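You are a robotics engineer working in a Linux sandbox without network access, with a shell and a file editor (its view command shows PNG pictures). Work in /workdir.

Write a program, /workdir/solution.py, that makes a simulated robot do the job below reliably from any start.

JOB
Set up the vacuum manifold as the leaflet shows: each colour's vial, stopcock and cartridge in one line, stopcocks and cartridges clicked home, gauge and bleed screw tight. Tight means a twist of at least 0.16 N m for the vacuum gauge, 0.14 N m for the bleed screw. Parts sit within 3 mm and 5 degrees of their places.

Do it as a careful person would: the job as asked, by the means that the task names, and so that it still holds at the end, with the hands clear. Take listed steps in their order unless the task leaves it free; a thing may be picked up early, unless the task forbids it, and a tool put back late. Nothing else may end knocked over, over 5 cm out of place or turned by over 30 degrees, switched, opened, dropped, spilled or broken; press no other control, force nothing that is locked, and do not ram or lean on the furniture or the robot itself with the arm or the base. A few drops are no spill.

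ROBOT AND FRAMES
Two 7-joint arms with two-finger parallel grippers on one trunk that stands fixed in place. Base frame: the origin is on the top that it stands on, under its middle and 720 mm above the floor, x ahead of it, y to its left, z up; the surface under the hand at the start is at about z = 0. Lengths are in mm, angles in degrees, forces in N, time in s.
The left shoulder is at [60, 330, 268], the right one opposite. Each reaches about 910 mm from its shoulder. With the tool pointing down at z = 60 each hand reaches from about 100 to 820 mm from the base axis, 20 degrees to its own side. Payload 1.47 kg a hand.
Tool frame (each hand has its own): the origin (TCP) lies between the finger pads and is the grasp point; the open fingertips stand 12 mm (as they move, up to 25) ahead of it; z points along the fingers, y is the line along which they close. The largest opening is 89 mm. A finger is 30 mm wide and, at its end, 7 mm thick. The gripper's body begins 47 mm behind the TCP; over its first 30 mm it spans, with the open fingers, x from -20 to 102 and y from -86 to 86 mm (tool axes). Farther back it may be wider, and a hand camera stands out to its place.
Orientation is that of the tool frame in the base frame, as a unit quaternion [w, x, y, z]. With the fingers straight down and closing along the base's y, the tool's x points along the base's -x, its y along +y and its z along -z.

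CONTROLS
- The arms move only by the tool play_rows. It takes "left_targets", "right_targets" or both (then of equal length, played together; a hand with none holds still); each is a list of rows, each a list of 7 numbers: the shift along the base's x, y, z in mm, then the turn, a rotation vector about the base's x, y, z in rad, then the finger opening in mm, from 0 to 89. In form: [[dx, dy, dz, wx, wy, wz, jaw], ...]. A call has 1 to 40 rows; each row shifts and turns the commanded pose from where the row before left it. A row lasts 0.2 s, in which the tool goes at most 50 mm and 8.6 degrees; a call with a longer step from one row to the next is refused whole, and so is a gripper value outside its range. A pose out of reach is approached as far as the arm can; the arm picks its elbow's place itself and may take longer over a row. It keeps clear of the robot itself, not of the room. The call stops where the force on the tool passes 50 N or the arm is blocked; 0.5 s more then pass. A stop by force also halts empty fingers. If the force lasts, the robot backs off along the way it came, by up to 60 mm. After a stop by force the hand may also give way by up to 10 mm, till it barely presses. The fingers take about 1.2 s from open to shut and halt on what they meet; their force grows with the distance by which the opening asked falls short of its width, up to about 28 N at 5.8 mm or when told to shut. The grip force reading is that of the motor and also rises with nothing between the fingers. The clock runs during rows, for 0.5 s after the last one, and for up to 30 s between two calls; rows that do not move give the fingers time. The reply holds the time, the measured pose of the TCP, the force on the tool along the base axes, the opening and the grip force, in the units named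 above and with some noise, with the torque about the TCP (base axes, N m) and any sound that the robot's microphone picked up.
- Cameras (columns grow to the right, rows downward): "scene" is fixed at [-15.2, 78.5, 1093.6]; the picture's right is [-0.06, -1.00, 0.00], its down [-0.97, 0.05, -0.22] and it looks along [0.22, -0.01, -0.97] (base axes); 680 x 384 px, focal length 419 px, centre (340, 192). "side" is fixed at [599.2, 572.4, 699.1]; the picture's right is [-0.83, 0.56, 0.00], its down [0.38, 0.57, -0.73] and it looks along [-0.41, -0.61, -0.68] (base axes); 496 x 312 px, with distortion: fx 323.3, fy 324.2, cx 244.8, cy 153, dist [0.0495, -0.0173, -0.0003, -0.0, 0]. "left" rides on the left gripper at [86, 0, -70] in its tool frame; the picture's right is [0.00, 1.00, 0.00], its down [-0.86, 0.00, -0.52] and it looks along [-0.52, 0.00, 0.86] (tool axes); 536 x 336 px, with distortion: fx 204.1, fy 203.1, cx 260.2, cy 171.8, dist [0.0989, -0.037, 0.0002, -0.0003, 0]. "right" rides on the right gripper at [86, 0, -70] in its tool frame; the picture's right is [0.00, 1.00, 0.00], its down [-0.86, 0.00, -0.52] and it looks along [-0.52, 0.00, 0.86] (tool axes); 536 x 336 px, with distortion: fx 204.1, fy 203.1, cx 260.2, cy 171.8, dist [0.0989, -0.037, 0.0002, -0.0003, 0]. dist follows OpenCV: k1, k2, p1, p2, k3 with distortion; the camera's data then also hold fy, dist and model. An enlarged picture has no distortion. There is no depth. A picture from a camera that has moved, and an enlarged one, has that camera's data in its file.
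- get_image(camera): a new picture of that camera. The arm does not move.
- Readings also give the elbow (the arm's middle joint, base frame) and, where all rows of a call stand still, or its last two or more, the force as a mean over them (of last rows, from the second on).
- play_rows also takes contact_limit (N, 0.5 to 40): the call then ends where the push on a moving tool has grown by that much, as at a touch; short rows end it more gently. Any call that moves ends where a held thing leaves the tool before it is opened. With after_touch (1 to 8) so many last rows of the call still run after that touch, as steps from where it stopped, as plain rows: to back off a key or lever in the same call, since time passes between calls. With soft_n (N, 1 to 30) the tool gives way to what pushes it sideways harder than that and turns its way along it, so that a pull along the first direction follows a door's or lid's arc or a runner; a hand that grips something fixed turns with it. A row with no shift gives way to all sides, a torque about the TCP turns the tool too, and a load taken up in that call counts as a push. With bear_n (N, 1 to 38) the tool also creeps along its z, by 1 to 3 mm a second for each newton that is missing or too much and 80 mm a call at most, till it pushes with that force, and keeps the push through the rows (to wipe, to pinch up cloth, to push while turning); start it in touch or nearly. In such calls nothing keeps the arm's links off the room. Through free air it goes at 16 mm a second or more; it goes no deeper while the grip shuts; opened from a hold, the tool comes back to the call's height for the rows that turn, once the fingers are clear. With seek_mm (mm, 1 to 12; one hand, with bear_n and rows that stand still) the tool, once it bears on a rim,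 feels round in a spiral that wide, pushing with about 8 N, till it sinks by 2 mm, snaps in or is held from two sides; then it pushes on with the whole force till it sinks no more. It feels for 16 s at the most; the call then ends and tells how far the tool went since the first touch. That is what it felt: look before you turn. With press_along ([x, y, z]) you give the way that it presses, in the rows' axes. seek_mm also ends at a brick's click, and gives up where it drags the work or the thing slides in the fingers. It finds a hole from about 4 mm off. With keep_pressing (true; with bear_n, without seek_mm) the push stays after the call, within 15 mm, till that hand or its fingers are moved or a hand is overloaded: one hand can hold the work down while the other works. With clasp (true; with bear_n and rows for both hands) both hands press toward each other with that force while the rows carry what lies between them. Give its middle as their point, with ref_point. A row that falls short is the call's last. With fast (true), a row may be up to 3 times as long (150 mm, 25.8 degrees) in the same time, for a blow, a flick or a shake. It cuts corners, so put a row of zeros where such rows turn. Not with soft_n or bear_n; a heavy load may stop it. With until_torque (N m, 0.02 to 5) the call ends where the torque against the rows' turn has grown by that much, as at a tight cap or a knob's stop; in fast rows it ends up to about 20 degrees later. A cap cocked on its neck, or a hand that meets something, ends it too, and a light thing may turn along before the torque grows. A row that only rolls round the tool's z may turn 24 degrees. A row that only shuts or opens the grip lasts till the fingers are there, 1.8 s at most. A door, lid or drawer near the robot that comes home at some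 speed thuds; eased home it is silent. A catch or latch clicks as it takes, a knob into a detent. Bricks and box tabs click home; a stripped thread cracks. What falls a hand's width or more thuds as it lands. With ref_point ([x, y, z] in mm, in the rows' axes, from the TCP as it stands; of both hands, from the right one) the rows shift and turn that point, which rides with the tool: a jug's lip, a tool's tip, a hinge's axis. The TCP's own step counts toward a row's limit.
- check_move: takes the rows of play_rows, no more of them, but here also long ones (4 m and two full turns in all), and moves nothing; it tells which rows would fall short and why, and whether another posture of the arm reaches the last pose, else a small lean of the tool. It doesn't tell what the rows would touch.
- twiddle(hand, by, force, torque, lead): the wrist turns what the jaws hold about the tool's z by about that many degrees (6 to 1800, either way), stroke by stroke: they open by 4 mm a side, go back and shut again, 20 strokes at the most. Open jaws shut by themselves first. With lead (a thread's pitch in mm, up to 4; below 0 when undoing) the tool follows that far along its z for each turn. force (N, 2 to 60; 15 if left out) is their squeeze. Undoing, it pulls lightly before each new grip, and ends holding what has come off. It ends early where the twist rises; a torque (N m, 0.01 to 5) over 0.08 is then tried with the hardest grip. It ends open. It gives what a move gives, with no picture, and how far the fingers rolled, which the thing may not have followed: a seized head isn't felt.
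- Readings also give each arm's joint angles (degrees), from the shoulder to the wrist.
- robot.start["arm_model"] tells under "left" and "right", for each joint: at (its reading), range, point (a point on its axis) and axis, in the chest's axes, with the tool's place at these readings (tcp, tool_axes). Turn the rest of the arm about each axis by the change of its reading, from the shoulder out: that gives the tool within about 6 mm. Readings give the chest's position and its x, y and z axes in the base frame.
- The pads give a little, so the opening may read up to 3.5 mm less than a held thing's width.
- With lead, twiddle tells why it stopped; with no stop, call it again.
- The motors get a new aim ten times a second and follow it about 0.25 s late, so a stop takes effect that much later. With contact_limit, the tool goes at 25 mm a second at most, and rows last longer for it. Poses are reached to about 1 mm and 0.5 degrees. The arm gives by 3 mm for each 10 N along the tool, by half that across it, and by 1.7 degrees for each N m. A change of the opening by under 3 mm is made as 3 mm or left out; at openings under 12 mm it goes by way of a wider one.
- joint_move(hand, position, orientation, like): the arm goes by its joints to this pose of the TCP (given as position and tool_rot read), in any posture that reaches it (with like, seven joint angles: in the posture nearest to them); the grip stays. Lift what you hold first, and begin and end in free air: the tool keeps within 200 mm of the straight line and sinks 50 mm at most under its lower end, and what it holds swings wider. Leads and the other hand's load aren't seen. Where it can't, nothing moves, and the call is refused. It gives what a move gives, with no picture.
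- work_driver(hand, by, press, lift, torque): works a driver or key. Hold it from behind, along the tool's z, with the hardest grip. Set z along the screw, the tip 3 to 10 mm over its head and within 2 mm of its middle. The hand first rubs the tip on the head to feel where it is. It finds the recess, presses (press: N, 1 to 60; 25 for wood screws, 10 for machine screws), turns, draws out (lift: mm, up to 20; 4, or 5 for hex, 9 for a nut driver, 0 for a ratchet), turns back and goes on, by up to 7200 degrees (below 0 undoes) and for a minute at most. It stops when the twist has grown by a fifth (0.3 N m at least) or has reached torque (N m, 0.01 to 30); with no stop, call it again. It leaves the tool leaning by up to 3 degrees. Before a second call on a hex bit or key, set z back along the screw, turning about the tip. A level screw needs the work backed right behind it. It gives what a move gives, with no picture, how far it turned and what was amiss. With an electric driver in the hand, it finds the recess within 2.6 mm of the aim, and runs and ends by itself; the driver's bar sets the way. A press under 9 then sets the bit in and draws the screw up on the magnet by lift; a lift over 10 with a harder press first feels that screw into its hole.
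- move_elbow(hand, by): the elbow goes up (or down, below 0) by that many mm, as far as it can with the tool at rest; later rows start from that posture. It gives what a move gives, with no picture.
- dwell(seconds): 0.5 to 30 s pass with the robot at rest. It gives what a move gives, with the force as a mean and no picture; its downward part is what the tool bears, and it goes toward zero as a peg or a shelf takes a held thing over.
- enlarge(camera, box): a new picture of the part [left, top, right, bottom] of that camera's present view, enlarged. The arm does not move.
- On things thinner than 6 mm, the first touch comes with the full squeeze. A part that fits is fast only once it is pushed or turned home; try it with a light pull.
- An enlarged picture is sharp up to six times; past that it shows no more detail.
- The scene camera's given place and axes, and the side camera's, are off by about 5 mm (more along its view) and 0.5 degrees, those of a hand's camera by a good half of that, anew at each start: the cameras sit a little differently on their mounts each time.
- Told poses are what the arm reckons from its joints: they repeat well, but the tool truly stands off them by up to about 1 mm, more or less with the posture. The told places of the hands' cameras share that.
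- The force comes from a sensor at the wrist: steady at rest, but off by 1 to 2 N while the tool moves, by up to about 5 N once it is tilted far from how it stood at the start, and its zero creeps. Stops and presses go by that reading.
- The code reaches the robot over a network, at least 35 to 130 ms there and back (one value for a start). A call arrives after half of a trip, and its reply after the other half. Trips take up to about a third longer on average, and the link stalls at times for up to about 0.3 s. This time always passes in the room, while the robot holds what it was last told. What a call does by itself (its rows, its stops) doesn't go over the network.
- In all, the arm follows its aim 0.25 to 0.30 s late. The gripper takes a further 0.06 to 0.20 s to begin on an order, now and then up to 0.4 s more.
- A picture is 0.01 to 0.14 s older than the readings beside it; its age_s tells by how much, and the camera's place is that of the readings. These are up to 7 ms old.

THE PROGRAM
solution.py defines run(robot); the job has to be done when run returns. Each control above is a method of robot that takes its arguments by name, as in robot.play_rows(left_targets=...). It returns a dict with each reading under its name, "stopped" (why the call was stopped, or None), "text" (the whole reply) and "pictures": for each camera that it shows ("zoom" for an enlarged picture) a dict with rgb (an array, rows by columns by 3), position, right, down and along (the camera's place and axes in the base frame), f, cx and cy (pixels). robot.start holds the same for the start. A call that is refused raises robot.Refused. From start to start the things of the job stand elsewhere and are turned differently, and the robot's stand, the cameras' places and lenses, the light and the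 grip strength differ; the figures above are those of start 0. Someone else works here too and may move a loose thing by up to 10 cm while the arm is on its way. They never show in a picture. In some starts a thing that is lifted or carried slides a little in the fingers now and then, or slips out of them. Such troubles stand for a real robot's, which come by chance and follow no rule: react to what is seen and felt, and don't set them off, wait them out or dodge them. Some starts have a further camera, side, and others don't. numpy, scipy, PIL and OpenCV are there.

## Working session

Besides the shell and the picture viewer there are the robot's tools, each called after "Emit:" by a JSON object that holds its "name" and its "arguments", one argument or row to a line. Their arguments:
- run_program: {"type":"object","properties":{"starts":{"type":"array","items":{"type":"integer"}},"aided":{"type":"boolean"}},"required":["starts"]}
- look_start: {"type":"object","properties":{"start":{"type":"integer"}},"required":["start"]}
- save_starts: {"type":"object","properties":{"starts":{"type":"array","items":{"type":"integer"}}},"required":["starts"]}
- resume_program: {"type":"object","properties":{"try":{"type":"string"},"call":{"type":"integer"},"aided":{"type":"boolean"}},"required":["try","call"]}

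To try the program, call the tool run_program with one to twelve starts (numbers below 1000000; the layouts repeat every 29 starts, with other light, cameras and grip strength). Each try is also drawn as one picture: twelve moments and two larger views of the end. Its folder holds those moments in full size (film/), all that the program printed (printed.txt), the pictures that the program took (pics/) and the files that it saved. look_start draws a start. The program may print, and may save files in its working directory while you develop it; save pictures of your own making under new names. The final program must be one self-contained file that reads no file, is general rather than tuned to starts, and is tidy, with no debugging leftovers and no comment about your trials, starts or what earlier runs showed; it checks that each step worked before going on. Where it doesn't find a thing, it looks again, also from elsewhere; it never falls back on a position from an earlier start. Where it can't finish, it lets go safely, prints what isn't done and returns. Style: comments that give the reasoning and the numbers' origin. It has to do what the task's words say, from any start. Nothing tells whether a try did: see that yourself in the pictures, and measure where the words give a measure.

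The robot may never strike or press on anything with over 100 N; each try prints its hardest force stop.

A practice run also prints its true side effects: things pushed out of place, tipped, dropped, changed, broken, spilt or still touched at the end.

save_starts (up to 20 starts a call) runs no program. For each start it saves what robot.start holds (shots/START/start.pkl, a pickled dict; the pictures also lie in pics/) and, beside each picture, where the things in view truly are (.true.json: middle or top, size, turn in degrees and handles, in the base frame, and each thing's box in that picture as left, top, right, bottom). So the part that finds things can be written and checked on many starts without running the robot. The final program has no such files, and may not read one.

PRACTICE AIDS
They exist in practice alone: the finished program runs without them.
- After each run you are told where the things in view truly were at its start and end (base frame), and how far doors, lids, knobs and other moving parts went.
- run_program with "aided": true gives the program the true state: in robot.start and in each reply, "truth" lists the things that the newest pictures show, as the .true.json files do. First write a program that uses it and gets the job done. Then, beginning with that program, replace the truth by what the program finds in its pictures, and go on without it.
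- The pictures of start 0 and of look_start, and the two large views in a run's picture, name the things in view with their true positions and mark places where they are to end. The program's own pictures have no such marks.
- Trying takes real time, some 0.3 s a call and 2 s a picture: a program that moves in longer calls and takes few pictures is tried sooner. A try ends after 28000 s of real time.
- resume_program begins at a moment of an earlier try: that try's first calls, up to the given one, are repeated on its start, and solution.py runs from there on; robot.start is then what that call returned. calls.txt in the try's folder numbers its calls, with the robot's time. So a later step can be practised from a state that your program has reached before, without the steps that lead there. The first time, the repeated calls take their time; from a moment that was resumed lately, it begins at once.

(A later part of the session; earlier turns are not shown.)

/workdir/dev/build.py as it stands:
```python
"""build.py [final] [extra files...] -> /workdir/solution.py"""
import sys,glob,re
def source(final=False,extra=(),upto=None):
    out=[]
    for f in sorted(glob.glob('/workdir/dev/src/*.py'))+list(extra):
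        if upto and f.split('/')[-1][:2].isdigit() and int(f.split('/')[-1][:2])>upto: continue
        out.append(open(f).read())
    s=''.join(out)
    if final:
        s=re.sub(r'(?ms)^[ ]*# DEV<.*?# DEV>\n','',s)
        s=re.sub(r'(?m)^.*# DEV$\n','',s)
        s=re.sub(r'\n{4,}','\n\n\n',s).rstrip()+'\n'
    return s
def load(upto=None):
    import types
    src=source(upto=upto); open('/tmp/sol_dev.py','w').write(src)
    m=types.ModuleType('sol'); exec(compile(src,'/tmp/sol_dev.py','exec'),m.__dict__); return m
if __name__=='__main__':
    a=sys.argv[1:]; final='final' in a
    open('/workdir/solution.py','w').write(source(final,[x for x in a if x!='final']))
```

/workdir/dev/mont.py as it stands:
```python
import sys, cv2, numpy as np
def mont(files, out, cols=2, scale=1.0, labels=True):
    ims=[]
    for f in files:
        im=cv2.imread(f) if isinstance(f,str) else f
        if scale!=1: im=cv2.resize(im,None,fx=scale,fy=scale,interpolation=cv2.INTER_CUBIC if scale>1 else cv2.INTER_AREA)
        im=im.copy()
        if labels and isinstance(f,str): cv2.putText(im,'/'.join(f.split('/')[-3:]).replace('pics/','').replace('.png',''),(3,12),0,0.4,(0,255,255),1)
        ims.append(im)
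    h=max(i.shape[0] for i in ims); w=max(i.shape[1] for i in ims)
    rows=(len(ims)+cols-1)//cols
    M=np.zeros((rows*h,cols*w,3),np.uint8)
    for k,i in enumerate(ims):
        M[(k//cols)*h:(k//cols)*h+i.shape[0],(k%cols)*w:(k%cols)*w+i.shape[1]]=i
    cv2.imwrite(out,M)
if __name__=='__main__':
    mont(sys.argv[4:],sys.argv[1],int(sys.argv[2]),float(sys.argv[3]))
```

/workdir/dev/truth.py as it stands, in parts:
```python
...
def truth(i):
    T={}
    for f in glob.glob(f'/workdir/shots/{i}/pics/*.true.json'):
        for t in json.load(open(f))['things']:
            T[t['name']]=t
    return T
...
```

```bash
cd /workdir && cat dev/src/04_robot.py
```

```text
# ---------------------------------------------------------------------------------------------
# The robot: hands, arms and cameras
# ---------------------------------------------------------------------------------------------

CAMERA_PLACE = np.array([86.3, 0, -70.3])       # in the tool's frame
HAND_SHAPES = {}


def finger_reach(opening):
    """How far the fingertips stand ahead of the TCP; each finger swings on a 55 mm link."""
    return np.sqrt(55 ** 2 - (max(opening - 18, 0) / 2) ** 2) - 29.5


def hand_shape(opening):
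    """The hand at this opening in the tool's frame, and points on its surface."""
    opening = round(opening)
    if opening not in HAND_SHAPES:
        pad, tip, knuckle = opening / 2, finger_reach(opening), 56 + 0.34 * opening
        fingers = [Solid((-width, width), sorted((side * inner, side * outer)), (tip - far, tip - near))
                   for side in (-1, 1) for width, inner, outer, near, far in (
                       (15, pad, pad + 7, 0, 16), (16, pad, pad + 13, 16, 34),
                       (16, pad, pad + 18, 34, 70), (8, pad + 18, pad + 31, 42, 58),
                       (8, pad + 18, knuckle, 58, 95))]
        body = [Solid((-23, 23), (-53, 53), (-80, -47)), Solid((-33, 33), (-54, 54), (-150, -80)),
                Solid((-53, -33), (-20, 20), (-140, -78)),          # the cable's socket
                Solid((70, 112), (-24, 24), (-104, -50)),           # the camera
                Solid((33, 70), (-10, 10), (-135, -95))]            # and its bracket
        points = np.concatenate([s.surface(7.6) for s in fingers] + [s.surface(16) for s in body])
        HAND_SHAPES[opening] = Shape(*fingers, *body), points
    return HAND_SHAPES[opening]


class Room:
    """What is known to stand on the bench."""

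    def __init__(self):
        # The trunk is a foot, a plate and a mast that leans back by 16 degrees.
        self.things = [
            Thing("trunk", Shape(cylinder(46, (0, 90)), Solid((-115, 73), (-33, 33), (84, 110))), frame()),
            Thing("mast", Shape(Solid((-18, 18), (-28, 28), (0, 950))), frame((0, 0, 105), turn(Y, -16)))]

    def distance(self, points, skip=(), within=40):
        """Each point's distance from the nearest thing, cut off at within."""
        nearest = np.full(points.shape[:-1], float(within))
        for thing in self.things:
            if thing.pose is not None and thing not in skip:
                near = norm(points - thing.middle) < thing.shape.radius + within
                if near.any():
                    nearest[near] = np.minimum(nearest[near], thing.distance(points[near]))
        return nearest


class Camera:
    def __init__(self, arm, lens):
        self.arm, self.lens = arm, lens
        self.size = np.array(lens["rgb"].shape[1::-1])
        self.correction = np.eye(4)     # from its told place to its true one
        self.gains = None

    def balance(self, rgb):
        """Gains that take the colour cast out; the first view is mostly of the blue-grey bench."""
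        if self.gains is None:
            bench = np.median(rgb, (0, 1))
            self.gains = np.float32(bench.mean() / bench * (0.94, 1, 1.04))
        return self.gains

    def enlarge(self, middle, zoom):
        size = self.size / zoom
        corner = np.clip(middle - size / 2, 0, self.size - size)
        box = [int(v) for v in (*corner, *(corner + size))]
        return self.arm.robot.enlarge(camera=self.arm.name, box=box)["pictures"]["zoom"]

    def panorama(self):
        """All that lies above the fingers in the picture, at about 1 mm a pixel from 500 mm."""
        return View([self.enlarge(self.size * (u, v), 2.5)
                     for v in (0.2, 0.53) for u in (0.2, 0.5, 0.8)], self)

    def look(self, point, span):
        """A view that is span mm high where the point is."""
        lens, tool = self.lens, self.arm.pose
        mount = frame(CAMERA_PLACE, turn(Y, -31.2) @ turn(Z, 90))
        p = place(inverse(tool @ mount), point)
        flat = p[:2] / max(p[2], 1)
        spread = min(flat @ flat, 2)
        k1, k2 = lens["dist"][:2] if "dist" in lens else (0, 0)
        middle = lens["f"] * flat * (1 + k1 * spread + k2 * spread ** 2) + (lens["cx"], lens["cy"])
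        zoom = np.clip(self.size[1] * p[2] / (lens["f"] * span), 1.05, 6)
        return View([self.enlarge(middle, zoom)], self)


def spin(radians, axis):
    return Rotation.from_rotvec(np.multiply.outer(radians, axis)).as_matrix()


class Arm:
    # The links as arm_model gives them, each in the frame of the joint before it, mm.
    UPPER, FORE, HAND = np.array([[52.5, 0, 293], [-77.5, 0, 342.5], [-76, 0, 246.8]])
    FLIP = np.diag([-1.0, -1, 1])
    # Balls that cover the arm: four from the shoulder to the elbow, four down the forearm, the
    # wrist, and two behind the hand.
    RADII = np.array([72, 62, 62, 72, 55, 50, 48, 48, 56, 46, 44])
    HIGH = 100          # joint moves keep the hand this high, over anything small and unnoticed

    def __init__(self, robot, name, room, readings):
        self.robot, self.name, self.room, self.readings = robot, name, room, readings
        model = robot.start["arm_model"][name]
        self.shoulder = np.array(robot.start["chest position"]) + model["point"][0]
        self.side = np.sign(self.shoulder[1])
        self.limits = np.radians(model["range"])
        # The left arm counts its four rolling joints the other way round.
        self.signs = np.array([-self.side, 1] * 3 + [-self.side])
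        self.base = Thing("base", Shape(cylinder(65, (0, 16)), cylinder(62, (16, 330)),
                                        Solid((-95, 0), (-30, 30), (0, 75))),
                          frame(self.shoulder * (1, 1, 0)))
        room.things.append(self.base)
        self.camera = Camera(self, robot.start["pictures"][name])
        self.opening = min(self.gap, 89)
        self.other = None
        self.load = self.grip = None        # the part in the hand, and its pose in the tool's frame

    # -- readings

    def read(self, key):
        return np.array(self.readings[f"{self.name}_{key}"], float)

    @property
    def pose(self):
        return frame(self.read("position"), Rotation.from_quat(np.roll(self.read("tool_rot"), -1)).as_matrix())

    @property
    def joints(self):
        return np.radians(self.read("joint angles")) * self.signs

    @property
    def gap(self):
        return float(self.read("finger_gap"))

    def call(self, control, **arguments):
        try:
            reply = getattr(self.robot, control)(**arguments)
        except self.robot.Refused as refusal:
            raise Setback(f"{control} was refused: {refusal}") from None
        self.readings.update(reply)
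        trace(self, control, arguments, reply)  # DEV
        return reply

    # -- kinematics

    def forward(self, q):
        """The tool's pose and the balls' middles, for one posture or many."""
        upper = spin(q[..., 0], Z) @ spin(q[..., 1], Y) @ spin(q[..., 2], Z)
        fore = upper @ spin(q[..., 3], Y)
        hand = fore @ spin(q[..., 4], Z) @ spin(q[..., 5], Y)
        elbow = self.shoulder + upper @ self.UPPER
        wrist = elbow + fore @ self.FORE
        tool = np.tile(np.eye(4), q.shape[:-1] + (1, 1))
        tool[..., :3, :3], tool[..., :3, 3] = hand @ spin(q[..., 6], Z) @ self.FLIP, wrist + hand @ self.HAND
        balls = ([self.shoulder + upper[..., 2] * k for k in (0, 100, 200)] + [elbow]
                 + [wrist - fore[..., 2] * k for k in (300, 225, 150, 75, 0)]
                 + [tool[..., :3, 3] - hand[..., 2] * k for k in (250, 185)])
        return tool, np.stack(balls, -2)

    def solutions(self, tool):
        """All postures for a pose: with the last joint given, the other six follow in closed form."""
        q7 = np.radians(np.arange(-168, 169, 2.0))
        hand = tool[:3, :3] @ self.FLIP @ spin(-q7, Z)
        span, pivot = tool[:3, 3] - hand @ self.HAND - self.shoulder, hand[:, :, 1]
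        a, b = norm(self.UPPER), norm(self.FORE)
        found = []
        with np.errstate(invalid="ignore", divide="ignore"):
            # The elbow's angle follows from the wrist's distance. The forearm then has to lie
            # square to the sixth joint's axis, which leaves two ways.
            q4 = (np.arccos(np.clip((norm(span) ** 2 - a * a - b * b) / (2 * a * b), -1, 1))
                  + np.arctan2(*self.UPPER[::2]) - np.arctan2(*self.FORE[::2]))
            inner = spin(-q4, Y) @ self.UPPER + self.FORE
            flat = span - (span * pivot).sum(1)[:, None] * pivot
            cosine = np.where(norm(span) < a + b - 8, inner[:, 2] / norm(flat), np.nan)[:, None]
            for way, over in itertools.product((1, -1), repeat=2):
                z = cosine * unit(flat) + way * np.sqrt(1 - cosine ** 2) * np.cross(pivot, unit(flat))
                x = (span - inner[:, 2:] * z) / inner[:, :1]
                fore = np.stack([x, np.cross(z, x), z], -1)
                u, w = fore @ spin(-q4, Y), fore.transpose(0, 2, 1) @ hand
                found.append(np.stack([
                    np.arctan2(over * u[:, 1, 2], over * u[:, 0, 2]), over * np.arccos(u[:, 2, 2]),
                    np.arctan2(over * u[:, 2, 1], -over * u[:, 2, 0]), q4,
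                    np.arctan2(-w[:, 0, 1], w[:, 1, 1]), np.arctan2(-w[:, 2, 0], w[:, 2, 2]), q7], 1))
        q = np.concatenate(found)
        return q[(self.slack(q) > np.radians(5)).all(1)]

    def slack(self, q):
        return np.minimum(q - self.limits[:, 0], self.limits[:, 1] - q)

    def link_clearance(self, q, beside=None):
        """For each posture, how far the links stay from the room, from the arm's own upper part
        and from the other arm, if that one's posture is given."""
        tool, balls = self.forward(q)
        room = self.room.distance(balls, (self.base, self.load), 100) - self.RADII
        column = self.base.distance(balls[:, 6:]) - self.RADII[6:]
        ends = tool[:, None, :3, 3] + [(0, 0, -95), CAMERA_PLACE] @ tool[:, :3, :3].transpose(0, 2, 1)
        lower, radii = np.concatenate([balls[:, 7:], ends], 1), np.r_[self.RADII[7:], 55, 35]
        own = norm(lower[:, :, None] - balls[:, None, :3]) - radii[:, None] - self.RADII[:3]
        gaps = [room.min(1), column.min(1), own.min((1, 2)), (balls[..., 2] - self.RADII).min(1) - 20]
        if beside is not None:
            others = self.other.forward(beside)[1]
            gaps.append((norm(balls[:, :, None] - others) - self.RADII[:, None] - self.RADII).min((1, 2)) - 15)
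        return np.min(gaps, 0)

    def posture(self, tool, like=None, beside=None):
        """The best clear posture for a pose, or None. Like another, or else the least contorted."""
        q = self.solutions(tool)
        if len(q):
            if like is None:
                cost = self.strain(q) + 0.15 * np.abs(q - self.joints).max(1)
            else:
                cost = norm(q - like)
            q = q[np.argsort(cost)][:150]
            q = q[self.link_clearance(q, beside) > 0]
        return q[0] if len(q) else None

    def strain(self, q):
        """Low with the elbow up, the forearm unrolled and every joint well within its range."""
        tight = np.maximum(0.45 - self.slack(q), 0)
        return 0.6 * q[..., 2] ** 2 + 0.3 * q[..., 4] ** 2 + 4 * (tight ** 2).sum(-1)

    def postures(self, tools, beside=None):
        """Postures along a short way through these poses, each near the one before; or None."""
        chain = [self.posture(tools[0], None, beside)]
        for tool in tools[1:]:
            if chain[-1] is not None:
                q = self.posture(tool, chain[-1], beside)
                chain.append(q if q is not None and np.abs(q - chain[-1]).max() < 0.9 else None)
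        return None if chain[-1] is None else chain

    def outline(self):
        """Points on the hand and on what it holds, in the tool's frame."""
        points = hand_shape(self.gap)[1]
        return np.r_[points, place(self.grip, self.load.shape.surface(12))] if self.load else points

    def clearance_from(self, points):
        """How far these points stay from this arm as it stands, with its hand and load."""
        balls, local = self.forward(self.joints)[1], place(inverse(self.pose), points)
        gaps = [(norm(points[:, None] - balls) - self.RADII).min()]
        if norm(local).min() < 220:
            gaps.append(hand_shape(self.gap)[0].distance(local).min())
            if self.load:
                gaps.append(self.load.shape.distance(place(inverse(self.grip), local)).min())
        return min(gaps)

    # -- moves by the joints

    def sweep(self, q, outline, with_other=True):
        """For each posture in turn: the clearance of the whole arm, and the hand's lowest point."""
        links = self.link_clearance(q, self.other.joints if with_other else None) + 15
        for tool, gap in zip(self.forward(q)[0], links):
            points = place(tool, outline)
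            gap = min(gap, self.room.distance(points, (self.load, self.other.load), 25).min())
            if with_other:
                gap = min(gap, self.other.clearance_from(points[::3]) - 10)
            yield gap, points[:, 2].min()

    def route(self, goal, with_other=True):
        """Postures that lead to the goal on straight lines in joint space, or None."""
        start, outline = self.joints, self.outline()
        gaps, lows = zip(*self.sweep(np.array([start, goal]), outline, with_other))
        if gaps[1] < 3:
            return None

        def clear(a, b):
            count = int(norm(np.diff(self.forward(np.linspace(a, b, 6))[0][:, :3, 3], axis=0)).sum() / 18
                        + np.abs(b - a).max() / 0.15) + 3
            q = np.linspace(a, b, count)
            q = q[np.argsort(np.abs(np.arange(count) - count / 2) % 4, kind="stable")]
            # An end that lies close to something lowers the demands, but only in its own vicinity.
            away = np.stack([norm(q - start), norm(q - goal)], 1)
            need_gap = np.minimum((np.array(gaps) - 1 + 20 * away).min(1), 14)
            need_low = np.minimum((np.array(lows) - 3 + 60 * away).min(1), self.HIGH)
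            return all(gap >= g and low >= h for (gap, low), g, h in
                       zip(self.sweep(q, outline, with_other), need_gap, need_low))

        if clear(start, goal):
            return [goal]

        def vias(q):
            """The posture itself, the same raised and drawn toward the middle, and chance ones."""
            tool = self.forward(q)[0]
            outward = (tool[:3, 3] - self.shoulder) * (1, 1, 0)
            found = [q]
            for rise, draw in itertools.product((60, 140, 260), (0, 0.6)):
                step = rise * Z + draw * (unit(outward) * 380 - outward)
                found.append(self.posture(shifted(tool, step), q))
            found += list(q + np.random.default_rng(0).normal(0, 0.35, (14, 7)))
            return [v for v in found if v is not None and self.slack(v).min() > 0.05]

        firsts = [v for k, v in enumerate(vias(start)) if k == 0 or clear(start, v)]
        lasts = [v for k, v in enumerate(vias(goal)) if k == 0 or clear(v, goal)]
        pairs = sorted(itertools.product(firsts, lasts),
                       key=lambda p: norm(np.diff([start, *p, goal], axis=0)).sum())
        for first, last in pairs[1:60]:
            if clear(first, last):
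                return [q for q, was in ((first, start), (last, goal)) if q is not was] + [goal]
        return None

    def travel(self, goal):
        """Go to a posture. The other arm makes way where it is in the way and holds nothing."""
        route = self.route(goal)
        if route is None and not self.other.load:
            self.other.park()
            route = self.route(goal)
        if route is None:
            raise Setback(f"the {self.name} arm has no clear way")
        for q in route:
            self.swing(q)

    def swing(self, goal):
        """One joint move; in halves where it would stray more than joint_move allows."""
        start = self.joints
        way = self.forward(np.linspace(start, goal, 9))[0]
        tips = way[:, :3, 3]
        if (norm(tips - np.linspace(tips[0], tips[-1], 9)).max() > 150
                or tips[:, 2].min() < tips[[0, -1], 2].min() - 35):
            self.swing((start + goal) / 2)
            self.swing(goal)
        elif np.abs(goal - start).max() > 0.005:
            reply = self.call("joint_move", hand=self.name, position=tips[-1].tolist(),
                              orientation=np.roll(Rotation.from_matrix(way[-1, :3, :3]).as_quat(), 1).tolist(),
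                              like=(np.degrees(goal) * self.signs).tolist())
            if reply["stopped"] or norm(self.pose[:3, 3] - tips[-1]) > 10:
                raise Setback(f"the {self.name} arm was stopped on its way: {reply['stopped']}")

    def park(self):
        """Swing out to the arm's own side, high over the bench and out of all views."""
        spot = self.shoulder * (1, 1, 0) + (90, self.side * 330, 370)
        options = [self.posture(frame(spot, pointing_down(yaw))) for yaw in range(0, 360, 45)]
        options = [q for q in options if q is not None]
        route = self.route(min(options, key=lambda q: np.abs(q - self.joints).max() + self.strain(q)))
        for q in route or ():
            self.swing(q)

    # -- moves along lines

    def rows(self, goal, start=None, step=25):
        start = self.pose if start is None else start
        shift = goal[:3, 3] - start[:3, 3]
        twist = Rotation.from_matrix(goal[:3, :3] @ start[:3, :3].T).as_rotvec()
        count = int(max(norm(shift) / step, np.degrees(norm(twist)) / 6)) + 1
        return [[*(shift / count).tolist(), *(twist / count).tolist(), float(self.opening)]] * count

    def play(self, rows, **options):
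        return self.call("play_rows", **{f"{self.name}_targets": rows[:40]}, **options)

    def reaches(self, *goals):
        """Whether the controller can take the tool through these poses on straight lines."""
        rows = [row for start, goal in zip((self.pose,) + goals, goals) for row in self.rows(goal, start, 48)]
        text = self.call("check_move", **{f"{self.name}_targets": rows[:40]})["text"]
        return "short" not in text

    def glide(self, goal, step=25):
        reply = self.play(self.rows(goal, step=step))
        if reply["stopped"]:
            raise Setback(f"the {self.name} hand was stopped: {reply['stopped']}")

    def feel(self, goal, limit, step=5):
        """Go gently till something is touched; gives how far from the goal the tool stopped."""
        rows = self.rows(goal, step=max(step, norm(goal[:3, 3] - self.pose[:3, 3]) / 39))
        self.play(rows, contact_limit=limit)
        return norm(goal[:3, 3] - self.pose[:3, 3])

    def set_fingers(self, opening):
        self.opening = min(opening, 89)
        self.play([[0, 0, 0, 0, 0, 0, float(self.opening)]])
```

```bash
cd /workdir && cat dev/src/05_scout.py; cat dev/vt.py dev/truth.py
```

```text
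# ---------------------------------------------------------------------------------------------
# Finding things
# ---------------------------------------------------------------------------------------------

BENCH = ((-60, 700), (-760, 820))       # the part of the bench that the arms can reach, x and y
SURE = 0.5                              # a fit to the wrong patch seldom meets half its edges


def turned_copies(pose, axis, angles, about=(0, 0, 0)):
    """The pose turned by each angle round an axis in the base frame, through a point of its own."""
    pivot = place(pose, about)
    return [frame(pivot) @ frame(axes=turn(axis, a)) @ frame(-pivot) @ pose for a in angles]


class Scout:
    """Keeps the room's things up to date from the hand cameras."""

    def __init__(self, room, arms):
        self.room, self.arms = room, arms
        self.tank = Thing("tank", TANK)
        self.holders = [Thing("fittings holder", FITTINGS_HOLDER), Thing("vial holder", VIAL_HOLDER)]
        self.leaflets = [Thing("leaflet", LEAFLET) for _ in range(2)]
        self.lid = Part("lid")
        self.parts = ([Part(kind, c) for kind in ("vial", "stopcock", "cartridge") for c in COLOURS]
                      + [Part("gauge"), Part("bleed")])
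        self.home = set()       # the parts that have been set in
        room.things += [self.tank, self.lid, *self.holders, *self.leaflets, *self.parts]

    def loose(self):
        return [p for p in self.parts if p not in self.home and all(p is not a.load for a in self.arms)]

    def screens(self, *but):
        """What is known well enough to count on its hiding what lies behind it."""
        hands = [Thing("hand", hand_shape(a.gap)[0], a.pose) for a in self.arms if a.load]
        return hands + [t for t in (self.tank, self.lid, *self.holders, *self.home)
                        if t.pose is not None and t not in but]

    # -- in pictures

    def find_line(self, thing, views):
        """The tank or the lid, from any two of its coloured places at the right distance."""
        height = RING_HEIGHT if thing is self.tank else PORT_HEIGHT - 4
        floor = LID_HEIGHT if thing in self.home else 0
        found = []
        for view in views:
            spots = [(LINE[c], view.at_height(ray, height + floor)) for c in COLOURS for ray in view.patches(c)]
            poses = []
            for (a, p), (b, q) in itertools.combinations(spots, 2):
                if a[0] < b[0] and abs(norm(q - p) / (b[0] - a[0]) - 1) < 0.15:
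                    axes = axes_along(Z, q - p)
                    poses.append(frame(((p + q) - axes @ (a + b)) / 2 - height * Z, axes))
            found += [fit([view], thing.shape, pose, LEVEL, screens=self.screens(thing, self.lid))
                      for pose in poses[:40]]
        score, pose = max(found, key=lambda f: f[0], default=(0, None))
        note('find_line', thing.name, score, pose)  # DEV
        return pose if score > 0.4 else None

    def find_furniture(self, views):
        """The leaflets by their bright lower edges, the fittings holder by its dark outline."""
        holder, feet, plates = self.holders[0], [], []
        foot = Solid((-1, 1), (-210, 210), (0, 0))
        for view in views:
            for pose in view.outlines(foot, "white", ((380, 800), (-1150, 750)), 4, range(-12, 13, 2), 6,
                                      lambda normal: normal[0] < 0):
                face = pose @ frame(axes=turn(Z, -90) @ turn(X, LEAFLET_SLOPE))
                along = [shifted(face, face[:3, 0] * k) for k in range(-120, 121, 15)]
                feet.append(fit([view], LEAFLET, along, LEVEL, reaches=(10, 8, 5, 3)))
            for pose in view.outlines(holder.shape.solids[0], "dark", BENCH, 4, range(0, 180, 5), 2):
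                plates.append(fit([view], holder.shape, pose, LEVEL, reaches=(8, 5, 3, 2)))
        note('feet', [(round(s, 2), p[:2, 3].round().tolist()) for s, p in sorted(feet, key=lambda f: -f[0])[:8]])  # DEV
        for leaflet in self.leaflets:
            score, pose = max(feet, key=lambda f: f[0], default=(0, None))
            if score > 0.12:
                leaflet.pose = pose
                feet = [f for f in feet if abs(f[1][1, 3] - pose[1, 3]) > 400]
            note('leaflet', score, pose)  # DEV
        score, pose = max(plates, key=lambda f: f[0], default=(0, None))
        if score > 0.3:
            holder.pose = pose
        note('holder', score, pose)  # DEV

    def floors(self, view, ray):
        """The heights that a part seen along this ray may rest on; none if the ray ends on a
        leaflet or on the robot."""
        for thing in self.leaflets + self.room.things[:4]:
            way = np.linspace(view.eye, view.at_height(ray, 12), 100)
            if thing.pose is not None and thing.distance(way).min() < -4:
                return []
        tops = [(self.holders[0], 16), (self.holders[1], 25), (self.tank, RING_HEIGHT), (self.lid, 14)]
        heights = [(t, t.pose[2, 3] + top) for t, top in tops if t.pose is not None]
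        return [0] + [h for t, h in heights if t.distance(view.at_height(ray, h - 2)) < 0]

    def resting(self, part, spot_at, floors):
        """All ways for the part to rest; spot_at gives its spot's place for that spot's height."""
        poses = []
        for (axes, height), floor in itertools.product(part.rests, floors):
            for yaw in range(0, 360, 30 if axes[2, 2] < 0.9 or part.kind == "stopcock" else 360):
                up = turn(Z, yaw) @ axes[:, 2] * part.spot
                poses.append(frame(spot_at(floor + height + up[2]) - up, turn(Z, yaw) @ axes))
        return poses

    def rays(self, part, view):
        """Rays to whatever might be this part."""
        if part.colour:
            return view.patches(part.colour)
        corners = [view.at_height(view.ray(c), 0)[:2] for c in itertools.product(*zip((0, 0), view.size))]
        area = np.clip(np.array([np.min(corners, 0), np.max(corners, 0)]).T, *np.array(BENCH).T[..., None])
        if np.diff(area).min() < 50:
            return []
        top = part.shape.solids[-1]
        rounds = view.outlines(top, "any", area, 1.25, count=int(np.prod(np.diff(area)) / 5e4) + 4)
        rays = [unit(place(pose, top.middle) - view.eye) for pose in rounds]
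        if part.kind == "gauge":    # on its side it shows its brass stem, 20 mm from the drum's middle
            rays += [unit(view.at_height(ray, 20) + turn(Z, yaw) @ X * 20 - view.eye)
                     for ray in view.patches("yellow") for yaw in range(0, 360, 60)
                     if feature(view.sample(view.pixel(view.at_height(ray, 20) + turn(Z, yaw) @ X * 17)[None, None]),
                                "dark") > feature(np.median(view.rgb[::8, ::8], (0, 1)), "dark") + 3]
        return rays

    def find_leads(self, parts, views):
        """For each part, the likeliest resting poses that the views suggest, best first."""
        found = []
        rivals = [p for p in self.loose() if p in parts or p.colour in [q.colour for q in parts]]
        for part, view in itertools.product(rivals, views):
            for ray in self.rays(part, view):
                floors = self.floors(view, ray)
                if floors:
                    poses = self.resting(part, lambda height: view.at_height(ray, height), floors)
                    score, pose = fit([view], part.shape, poses, LEVEL, reaches=(6, 5, 3, 1.5))
                    found.append([score, part, pose, view])
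        for lead in found:      # what other views see in the same place counts in its favour
            score, part, pose, view = lead
            others = [max([s for s, p, q, v, *_ in found if p is part and v is other
                           and norm(place(q, part.shape.middle) - place(pose, part.shape.middle)) < 14] + [0])
                      for other in views if other is not view]
            lead.append(score + 0.3 * max(others + [0]))
        # Each patch in a picture is one thing only: who fits it best takes it from the others.
        taken = [t for t in (self.tank, self.lid, *self.home) if t.pose is not None]
        for part in rivals:
            part.leads = []
        while found:
            for lead in found:
                _, part, pose, view, merit = lead[:5]
                spot = place(pose, part.spot * Z)
                way = spot + np.arange(-60, 200, 3.0)[:, None] * unit(view.eye - spot)
                lead[5:] = [merit - 0.35 * any(self.explains(t, part, way) for t in taken if t.name != part.name)]
            lead = max(found, key=lambda f: f[5] + (not f[1].leads))
            _, part, pose, _, _, merit = lead
            if not part.leads:
                taken.append(Thing(part.name, part.shape, pose))
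            part.leads.append((merit, pose))
            middle = place(pose, part.shape.middle)
            found = [f for f in found if f[1] is not part
                     or (len(part.leads) < 3 and norm(place(f[2], part.shape.middle) - middle) > 25)]
        for part in rivals:
            note('leads', part.name, [(round(m, 2), place(p, part.shape.middle).round().tolist()) for m, p in part.leads])  # DEV
            part.leads = [pose for merit, pose in part.leads if merit > 0.3]

    @staticmethod
    def explains(thing, part, way):
        """Whether this line of sight meets the thing where it might be mistaken for the part."""
        if norm(way - thing.middle).min() > thing.shape.radius + 5:
            return False
        local = place(inverse(thing.pose), way)
        return any(s.distance(local).min() < 3 for s in thing.shape.solids
                   if not part.colour or s.look == part.colour)

    def locate(self, part, views):
        """The part's pose from two views, however it lies; or None."""
        a, b = views
        rays = [[], []]
        for seen, view in zip(rays, views):
            if part.colour:
                seen += view.patches(part.colour)
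            else:
                self.find_leads([part], [view])
                seen += [unit(place(pose, part.spot * Z) - view.eye) for pose in part.leads]
        slants = [turn(Z, yaw) @ turn(X, slope) for slope in range(0, 181, 30)
                  for yaw in range(0, 360, 30 if slope % 180 else 360)]
        rolls = range(0, 360, 60 if part.kind == "stopcock" else 360)
        screens, found = self.screens(part), []
        for u, v in itertools.product(*rays):
            (s, t), *_ = np.linalg.lstsq(np.c_[u, -v], b.eye - a.eye, rcond=None)
            spot = (a.eye + s * u + b.eye + t * v) / 2
            if norm(a.eye + s * u - spot) < 4 and -5 < spot[2] < 200:
                poses = [frame(spot - axes[:, 2] * part.spot, axes @ turn(Z, roll))
                         for axes in slants for roll in rolls]
                score, pose = fit(views, part.shape, poses, screens=screens)
                ways = [spot + np.arange(-15, 15, 3.0)[:, None] * ray for ray in (u, v)]
                known = [t for t in (self.tank, self.lid, *self.home) if t.pose is not None]
                twice = any(all(self.explains(t, part, way) for way in ways) for t in known)
                found.append((score - 0.2 * twice, pose))
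        score, pose = max(found, key=lambda f: f[0], default=(0, None))
        if pose is None:
            return None
        if part.kind == "stopcock":
            score, pose = fit(views, part.shape, turned_copies(pose, pose[:3, 2], range(0, 360, 15)),
                              screens=screens, reaches=(2, 2, 1.2))
        # A plain rest, where it fits as well, is the more exact: the bench's height is known.
        spot = place(pose, part.spot * Z)
        poses = self.resting(part, lambda height: np.r_[spot[:2], height], self.floors(a, unit(spot - a.eye)) or [0])
        rest_score, rest = fit(views, part.shape, poses, LEVEL, screens=screens)
        note('locate', part.name, score, pose, rest_score, rest)  # DEV
        if rest_score > score - 0.06:
            score, pose = max(score, rest_score), rest
        return pose if score > SURE else None

    def track(self, thing, views, stray=LEVEL, least=SURE):
        """Correct a pose that is nearly known; says whether the thing is still there."""
        poses = [shifted(thing.pose, step) for step in (0 * X, 5 * X, -5 * X, 5 * Y, -5 * Y)]
        score, pose = fit(views, thing.shape, poses, stray, screens=self.screens(thing))
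        note('track', thing.name, score, pose, 'moved', norm(place(pose, thing.shape.middle) - thing.middle))  # DEV
        if score > least:
            thing.pose = pose
        return score > least

    def calibrate(self, views):
        """Find how each hand camera truly sits, from the tank's rings seen from all round.

        The unknowns are each camera's shift and turn, the tank's place, and for each view a
        small shift of its own for the arm's error. Their spreads are those stated for the robot.
        """
        cameras, tank = [arm.camera for arm in self.arms], self.tank
        spreads = np.r_[np.tile(np.r_[3, 3, 4, np.radians([0.35] * 3)], 2), 30, 30, 1, [0.5] * 3 * len(views)]
        total = np.zeros(len(spreads))
        for reach in (12, 10, 8, 5, 3, 2, 1.2, 1.2):
            normal, pull = np.diag(spreads ** -2.0), -total / spreads ** 2
            for k, view in enumerate(views):
                own = slice(15 + 3 * k, 18 + 3 * k)
                _, points, across, offset, sure, step, _ = find_edges(
                    view, TANK, shifted(tank.pose, total[own])[None], reach)
                slope, c, axes = np.zeros((len(points), len(spreads))), 6 * cameras.index(view.camera), view.pose[:3, :3]
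                slope[:, c:c + 6] = -np.c_[across @ axes, np.cross(points - view.eye, across) @ axes]
                slope[:, 12:15] = np.c_[across[:, :2], np.cross(points - tank.middle, across)[:, 2]]
                slope[:, own] = across
                weight = sure ** 2 / (1 + (offset / (2 * step)) ** 2) ** 2 / (2 * step) ** 2
                normal += slope.T @ (weight[:, None] * slope)
                pull += slope.T @ (weight * offset)
            move = np.linalg.solve(normal, pull)
            total += move
            for camera, m in zip(cameras, move[:12].reshape(2, 6)):
                camera.correction = camera.correction @ frame(m[:3], Rotation.from_rotvec(m[3:]).as_matrix())
            tank.pose = frame(tank.pose[:3, 3] + (*move[12:14], 0), turn(Z, np.degrees(move[14])) @ tank.pose[:3, :3])
        note('calib', total[:3], np.degrees(total[3:6]), total[6:9], np.degrees(total[9:12]), tank.pose, total[15:])  # DEV

    # -- with the arms

    def go_and_see(self, arm, point, wish=lambda tool, sight: 0, through=(), reach=260):
        """Bring the arm's camera to where it sees the point well; says whether it could.

        wish adds a cost for a tool pose and for the line from the point to the camera. The point
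        stays within 32 degrees of the tool's z, where the fingers never hide it.
        """
        options, now = [], arm.pose
        for yaw, lean, inward, aside in itertools.product(range(0, 360, 30), (0, 22, -18), (6, 32), (-25, 0, 25)):
            axes = pointing_down(yaw, lean)
            sight = -axes @ unit([-np.tan(np.radians(inward)), np.tan(np.radians(aside)), 1])
            tool = frame(point + reach * sight - axes @ CAMERA_PLACE, axes)
            cost = wish(tool, sight) + abs(lean) / 50 + abs(angle(sight, Z) - 25) / 40
            if cost < np.inf and angle(sight, Z) < 48:
                effort = norm(tool[:3, 3] - now[:3, 3]) / 500 + angle(axes[:, 0], now[:3, 0]) / 150
                options.append((cost + effort, cost, tool, sight))
        usable, outline = [], arm.outline()
        for _, cost, tool, sight in sorted(options, key=lambda o: o[0]):
            way = point + np.arange(20, reach, 10.0)[:, None] * sight
            sight_gap, points = self.room.distance(way, through).min(), place(tool, outline)
            if sight_gap > 2 and points[:, 2].min() > 60 and self.room.distance(points, (arm.load,)).min() > 18:
                q = arm.posture(tool)
                if q is not None:
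                    cost += max(22 - sight_gap, 0) / 6 + arm.strain(q) + 0.4 * np.abs(q - arm.joints).max()
                    usable.append((cost, q, way))
            if len(usable) == 24:
                break
        for _, q, way in sorted(usable, key=lambda u: u[0])[:4]:
            try:
                if arm.other.clearance_from(way) < 70 and not arm.other.load:
                    arm.other.park()
                arm.travel(q)
                return True
            except Setback as setback:
                note('go_and_see', setback)  # DEV
                continue
        return False

    def overview(self, arm, y, yaw):
        """A wide view from over the leaflet's height; the camera looks across the bench's middle."""
        toward_camera = pointing_down(yaw)[:, 0]
        for draw in (0, 0.3, 0.6):      # nearer to the easy spot in front of the arm, if need be
            spot = (1 - draw) * (np.array([350, y, 435]) + 80 * toward_camera) + draw * (arm.shoulder + (340, 0, 160))
            q = arm.posture(frame(spot, pointing_down(yaw)))
            if q is not None:
                try:
                    if arm.other.clearance_from(spot[None]) < 250 and not arm.other.load:
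                        arm.other.park()
                    arm.travel(q)
                    break
                except Setback:
                    continue
        return arm.camera.panorama()

    def overviews(self, round_):
        """Two wide views by each free hand. Each round takes them from other places."""
        middle = 0 if self.tank.pose is None else self.tank.pose[1, 3] - 55
        spread, yaws = ((240, (180, 0)), (400, (150, 30)), (120, (230, 310)))[round_ % 3]
        return [self.overview(arm, middle + arm.side * spread, yaw)
                for yaw in yaws for arm in self.arms if not arm.load]

    def survey(self):
        """Find everything and calibrate the cameras; says whether the tank was found."""
        views = []
        for round_ in range(3):
            views += self.overviews(round_)
            self.tank.pose = self.find_line(self.tank, views)
            if self.tank.pose is not None:
                break
        else:
            return False
        self.find_furniture(views)
        self.lid.pose = self.find_line(self.lid, views)
        close, rings = [], place(self.tank.pose, (0, -6, RING_HEIGHT))
        for arm in self.arms:
            # A camera's offset turns with the hand, so it shows between views of unlike heading.
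            headings = [X, -X]
            for _ in range(4):
                def new_heading(tool, sight):
                    steep = abs(sight @ self.tank.pose[:3, 1]) < 0.35      # over the long walls
                    return 2 * (not steep) - min(angle(tool[:3, 0], h) for h in headings) / 15
                if self.go_and_see(arm, rings, new_heading, (self.tank,), 230):
                    close.append(arm.camera.look(rings, 190))
                    headings.append(arm.pose[:3, 0])
        self.calibrate(views + close)
        self.find_furniture(views)
        self.lid.pose = self.find_line(self.lid, views)
        self.take_stock(views)
        return True

    def take_stock(self, views):
        """Put each loose part where the wide views suggest, and the vials' holder under them."""
        self.find_leads(self.loose(), views)
        for part in self.loose():
            part.pose = part.leads[0] if part.leads else None
        feet = [p.pose[:3, 3] for p in self.loose() if p.kind == "vial" and p.pose is not None and p.pose[2, 2] > 0.9]
        if len(feet) > 1:
            holder, axes = self.holders[1], axes_along(Z, np.linalg.svd(feet - np.mean(feet, 0))[2][0])
            poses = [frame(np.mean(feet, 0) * (1, 1, 0) + k * axes[:, 0], axes) for k in (0, -23, 23)]
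            holder.pose = max((fit([v], holder.shape, poses, LEVEL) for v in views), key=lambda f: f[0])[1]
            note('vial holder', holder.pose, poses[0])  # DEV

    def close_views(self, arm, point, through, span=150):
        """Two views of a point, at least 28 degrees apart so that they tell its height."""
        views = []

        def apart(tool, sight):
            return np.inf if any(angle(sight, v.eye - point) < 28 for v in views) else 0

        for _ in range(2):
            for eye in (arm, arm.other):
                if not eye.load and self.go_and_see(eye, point, apart, through):
                    views.append(eye.camera.look(point, span))
                    break
        return views

    def examine(self, part, arm):
        """Find the part exactly: where it was last, then round there, then on the whole bench."""
        for round_ in range(4):
            guesses = ([part.pose] if part.pose is not None else []) + part.leads
            visited = []
            while guesses and len(visited) < 4:
                part.pose = guesses.pop(0)
                point = part.middle
                if any(norm(point - v) < 25 for v in visited):
                    continue
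                visited.append(point)
                views = self.close_views(arm, point, (part,), 260 if part is self.lid else 150)
                if len(views) < 2:
                    continue
                pose = self.find_line(part, views) if part is self.lid else self.locate(part, views)
                if pose is not None:
                    part.pose, part.leads = pose, []
                    self.check_neighbours(part, views)
                    return
                # It may have been moved by a hand's width or have rolled, so look wider from here.
                wide = views[-1].camera.look(point, 420)
                guesses = self.guesses(part, [wide]) + guesses
            part.pose = None
            if round_ < 3:
                part.leads = self.guesses(part, self.overviews(round_))
        raise Setback(f"the {part.name} can't be found")

    def guesses(self, part, views):
        if part is self.lid:
            return [pose for pose in [self.find_line(part, views)] if pose is not None]
        self.find_leads([part], views)
        return part.leads[:2]

    def check_neighbours(self, part, views):
        """The fingers pass within millimetres of what lies next to the part, so refit that too."""
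        for thing in self.loose() + self.holders:
            if thing is part or thing.pose is None or thing.distance(part.middle) > part.shape.radius + 45:
                continue
            if thing in self.holders:
                self.track(thing, views, (3, 3, 0.05, 0.05, 0.05, 1), 0.25)
            elif all(v.shows(thing.middle) for v in views):
                pose = self.locate(thing, views)
                thing.pose = thing.pose if pose is None else pose

# offline vision tools
import sys,glob,json,numpy as np,cv2,time
sys.path.insert(0,'/workdir/dev')
import build,geo
from mont import mont
from truth import truth
S=build.load()
class Cam:
    def __init__(s): s.correction=np.eye(4); s.gain=None
    def balance(s,rgb):
        if s.gain is None:
            m=np.median(rgb,(0,1)); s.gain=(m.mean()/m*[.94,1,1.04]).astype(np.float32)
        return s.gain
def view(files,cam=None):
    if isinstance(files,str): files=[files]
    return S.View([geo.load(f) for f in files],cam or Cam())
def draw(v,shape,pose,size=300,span=None,gain=1.2,screens=()):
    c=S.place(pose,shape.middle); uv=v.pixel(c); mm=(c-v.eye)@v.pose[:3,2]/v.f
    span=span or 2.3*shape.radius; k=size/(span/mm)
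    M=np.array([[k,0,size/2-k*uv[0]],[0,k,size/2-k*uv[1]]])
    im=np.clip(cv2.warpAffine(v.rgb,M,(size,size),flags=cv2.INTER_CUBIC)*gain,0,255).astype(np.uint8)[...,::-1].copy()
    h,p,ac,off,sure,step,_=S.find_edges(v,shape,pose[None],1.2,screens)
    for q,o,s,st in zip(v.pixel(p),off,sure,step):
        met=s*s/(1+(o/max(st,.45))**4)
        cv2.circle(im,tuple(np.round((M@[*q,1])*8).astype(int)),9,(255,255,0) if met>.5 else (255,0,255),-1,cv2.LINE_AA,3)
    return im
def label(im,t):
    cv2.putText(im,t,(2,12),0,0.42,(0,255,255),1); return im
import json,glob
def truth(i):
    T={}
    for f in glob.glob(f'/workdir/shots/{i}/pics/*.true.json'):
        for t in json.load(open(f))['things']:
            T[t['name']]=t
    return T
if __name__=='__main__':
    import pickle,os
    for i in range(29):
        T=truth(i)
        d=pickle.load(open(f'/workdir/shots/{i}/start.pkl','rb'))
        print(i,'cams',list(d['pictures']),'L',d['left_position'],'R',d['right_position'],'sh',d['arm_model']['left']['point'][0],d['chest position'], 'sc',d['pictures']['scene']['position'],d['pictures']['scene']['f'])
        s=''
        for n in sorted(T):
            t=T[n]
            nm=''.join(w[:2] if k else w[0] for k,w in enumerate(n.split()))
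            if 'vial' in n and not ('green' in n or 'yellow' in n): continue
            s+=f"{nm}({t['centre'][0]:.0f},{t['centre'][1]:.0f},{t['centre'][2]:.0f};{t['yaw']:.0f},{t['tilt']}) "
        print('   ',s)
```

View /workdir/start0/pics/000_side.png

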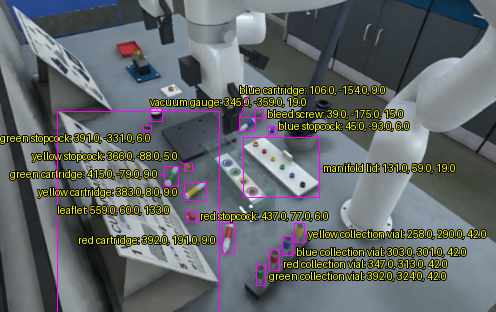

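```bash
cd /workdir && cat /tmp/t3.py; ls runs runs/011_start11 runs/011_start11/pics | head -80; python - <<'E'
import sys; sys.path.insert(0,'dev')
from truth import truth
for i in (0,11):
    T=truth(i)
    for n,t in T.items(): print(i,n,{k:v for k,v in t.items() if k not in('name','box','handles')})
E
```

```text
import sys,pickle; sys.path.insert(0,'/workdir/dev')
from vt import *
S.note=lambda *a: print(*[np.round(x[:3,3],1).tolist() if isinstance(x,np.ndarray) and x.shape==(4,4) else (round(x,2) if isinstance(x,float) else x) for x in a])
class R: start=pickle.load(open('/workdir/shots/0/start.pkl','rb'))
room=S.Room(); rd=dict(R.start)
L,Rr=[S.Arm(R,n,room,rd) for n in('left','right')]; L.other=Rr; Rr.other=L
sc=S.Scout(room,[L,Rr])
st=int(sys.argv[1]); P=f'/workdir/runs/011_start{st}/pics/'
V=[view([P+'%03d_zoom.png'%i for i in r],c) for r,c in((range(5,11),L.camera),(range(12,18),Rr.camera),(range(21,27),Rr.camera))]
t=time.time()
sc.tank.pose=sc.find_line(sc.tank,V); print(time.time()-t)
sc.find_furniture(V); print(time.time()-t)
sc.lid.pose=sc.find_line(sc.lid,V); sc.calibrate(V); sc.take_stock(V); print(time.time()-t)
T=truth(st)
for p in sc.parts:
    t=T.get(p.name.replace(' vial',' collection vial'))
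    if t and (p.pose is None or S.norm(p.middle-t['centre'])>8): print('BAD',p.name,t['centre'])
runs:
003_start0
004_start0
005_start0
006_start0
007_start0
008_start0
009_start0
010_start0
011_start11
011_start12
011_start27
011_start3
012_start0

runs/011_start11:
calls.txt
film
film.png
log.txt
pics
printed.txt
solution.py

runs/011_start11/pics:
000_left.json
000_left.png
000_right.json
000_right.png
000_scene.json
000_scene.png
000_side.json
000_side.png
004_left.json
004_left.png
005_zoom.json
005_zoom.png
006_zoom.json
006_zoom.png
007_zoom.json
007_zoom.png
008_zoom.json
008_zoom.png
009_zoom.json
009_zoom.png
010_zoom.json
010_zoom.png
011_right.json
011_right.png
012_zoom.json
012_zoom.png
013_zoom.json
013_zoom.png
014_zoom.json
014_zoom.png
015_zoom.json
015_zoom.png
016_zoom.json
016_zoom.png
017_zoom.json
017_zoom.png
020_right.json
020_right.png
021_zoom.json
021_zoom.png
022_zoom.json
022_zoom.png
023_zoom.json
023_zoom.png
024_zoom.json
024_zoom.png
025_zoom.json
025_zoom.png
026_zoom.json
026_zoom.png
0 manifold lid {'centre': [131.0, 59.0, 19.0], 'size': [250.0, 82.0, 38.0], 'yaw': 93.0, 'tilt': 0, 'foot_top_z': [0.0, 38.0]}
0 red collection vial {'centre': [347.0, 313.0, 42.0], 'size': [16.0, 16.0, 74.0], 'yaw': -76.0, 'tilt': 0, 'foot_top_z': [5.0, 79.0]}
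0 yellow collection vial {'centre': [258.0, 290.0, 42.0], 'size': [16.0, 16.0, 74.0], 'yaw': -76.0, 'tilt': 0, 'foot_top_z': [5.0, 79.0]}
0 green collection vial {'centre': [392.0, 324.0, 42.0], 'size': [16.0, 16.0, 74.0], 'yaw': -76.0, 'tilt': 0, 'foot_top_z': [5.0, 79.0]}
0 blue collection vial {'centre': [303.0, 301.0, 42.0], 'size': [16.0, 16.0, 74.0], 'yaw': -76.0, 'tilt': 0, 'foot_top_z': [5.0, 79.0]}
0 vacuum gauge {'centre': [345.0, -359.0, 19.0], 'size': [40.0, 40.0, 37.0], 'yaw': -73.0, 'tilt': 0, 'foot_top_z': [0.0, 37.0]}
0 bleed screw {'centre': [39.0, -175.0, 15.0], 'size': [25.0, 25.0, 30.0], 'yaw': -120.0, 'tilt': 0, 'foot_top_z': [0.0, 30.0]}
0 red stopcock {'centre': [437.0, 77.0, 6.0], 'size': [13.0, 18.0, 28.0], 'yaw': -179.0, 'tilt': 90, 'foot_top_z': [-3.0, 14.0]}
0 yellow stopcock {'centre': [366.0, -88.0, 5.0], 'size': [13.0, 18.0, 28.0], 'yaw': -163.0, 'tilt': 90, 'foot_top_z': [-4.0, 15.0]}
0 green stopcock {'centre': [391.0, -331.0, 6.0], 'size': [13.0, 18.0, 28.0], 'yaw': 29.0, 'tilt': 90, 'foot_top_z': [-3.0, 14.0]}
0 blue stopcock {'centre': [45.0, -93.0, 6.0], 'size': [13.0, 18.0, 28.0], 'yaw': 142.0, 'tilt': 90, 'foot_top_z': [-3.0, 14.0]}
0 red cartridge {'centre': [392.0, 191.0, 9.0], 'size': [21.0, 21.0, 73.0], 'yaw': 47.0, 'tilt': 87, 'foot_top_z': [-3.0, 21.0]}
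0 yellow cartridge {'centre': [383.0, 8.0, 9.0], 'size': [21.0, 21.0, 73.0], 'yaw': -164.0, 'tilt': 87, 'foot_top_z': [-3.0, 21.0]}
0 green cartridge {'centre': [415.0, -79.0, 9.0], 'size': [21.0, 21.0, 73.0], 'yaw': -135.0, 'tilt': 87, 'foot_top_z': [-3.0, 21.0]}
0 blue cartridge {'centre': [106.0, -154.0, 9.0], 'size': [21.0, 21.0, 73.0], 'yaw': 15.0, 'tilt': 87, 'foot_top_z': [-3.0, 21.0]}
0 leaflet {'centre': [559.0, 60.0, 133.0], 'size': [420.0, 193.0, 265.0], 'yaw': -90.0, 'tilt': 0, 'foot_top_z': [0.0, 265.0]}
11 manifold lid {'centre': [210.0, 162.0, 19.0], 'size': [250.0, 82.0, 38.0], 'yaw': 0.0, 'tilt': 0, 'foot_top_z': [0.0, 38.0]}
11 red collection vial {'centre': [369.0, 275.0, 42.0], 'size': [16.0, 16.0, 74.0], 'yaw': -83.0, 'tilt': 0, 'foot_top_z': [5.0, 79.0]}
11 yellow collection vial {'centre': [278.0, 264.0, 42.0], 'size': [16.0, 16.0, 74.0], 'yaw': -83.0, 'tilt': 0, 'foot_top_z': [5.0, 79.0]}
11 green collection vial {'centre': [415.0, 281.0, 42.0], 'size': [16.0, 16.0, 74.0], 'yaw': -83.0, 'tilt': 0, 'foot_top_z': [5.0, 79.0]}
11 blue collection vial {'centre': [323.0, 269.0, 42.0], 'size': [16.0, 16.0, 74.0], 'yaw': -83.0, 'tilt': 0, 'foot_top_z': [5.0, 79.0]}
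11 vacuum gauge {'centre': [192.0, -410.0, 20.0], 'size': [40.0, 40.0, 37.0], 'yaw': -2.0, 'tilt': 90, 'foot_top_z': [-8.0, 48.0]}
11 bleed screw {'centre': [400.0, -202.0, 15.0], 'size': [25.0, 25.0, 30.0], 'yaw': 145.0, 'tilt': 0, 'foot_top_z': [0.0, 30.0]}
11 red stopcock {'centre': [194.0, -145.0, 6.0], 'size': [13.0, 18.0, 28.0], 'yaw': 105.0, 'tilt': 90, 'foot_top_z': [-3.0, 14.0]}
11 yellow stopcock {'centre': [385.0, -6.0, 6.0], 'size': [13.0, 18.0, 28.0], 'yaw': 12.0, 'tilt': 90, 'foot_top_z': [-3.0, 14.0]}
11 green stopcock {'centre': [203.0, -82.0, 6.0], 'size': [13.0, 18.0, 28.0], 'yaw': 99.0, 'tilt': 90, 'foot_top_z': [-3.0, 14.0]}
11 blue stopcock {'centre': [163.0, -230.0, 6.0], 'size': [13.0, 18.0, 28.0], 'yaw': -137.0, 'tilt': 90, 'foot_top_z': [-4.0, 15.0]}
11 red cartridge {'centre': [352.0, 35.0, 9.0], 'size': [21.0, 21.0, 73.0], 'yaw': 63.0, 'tilt': 87, 'foot_top_z': [-3.0, 21.0]}
11 yellow cartridge {'centre': [389.0, -126.0, 9.0], 'size': [21.0, 21.0, 73.0], 'yaw': 50.0, 'tilt': 87, 'foot_top_z': [-3.0, 21.0]}
11 green cartridge {'centre': [58.0, -197.0, 9.0], 'size': [21.0, 21.0, 73.0], 'yaw': 109.0, 'tilt': 87, 'foot_top_z': [-3.0, 21.0]}
11 blue cartridge {'centre': [407.0, -465.0, 9.0], 'size': [21.0, 21.0, 73.0], 'yaw': -21.0, 'tilt': 87, 'foot_top_z': [-3.0, 21.0]}
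11 vial holder {'centre': [346.0, 272.0, 13.0], 'size': [40.0, 190.0, 25.0], 'yaw': -83.0, 'tilt': 0, 'foot_top_z': [0.0, 25.0]}
```

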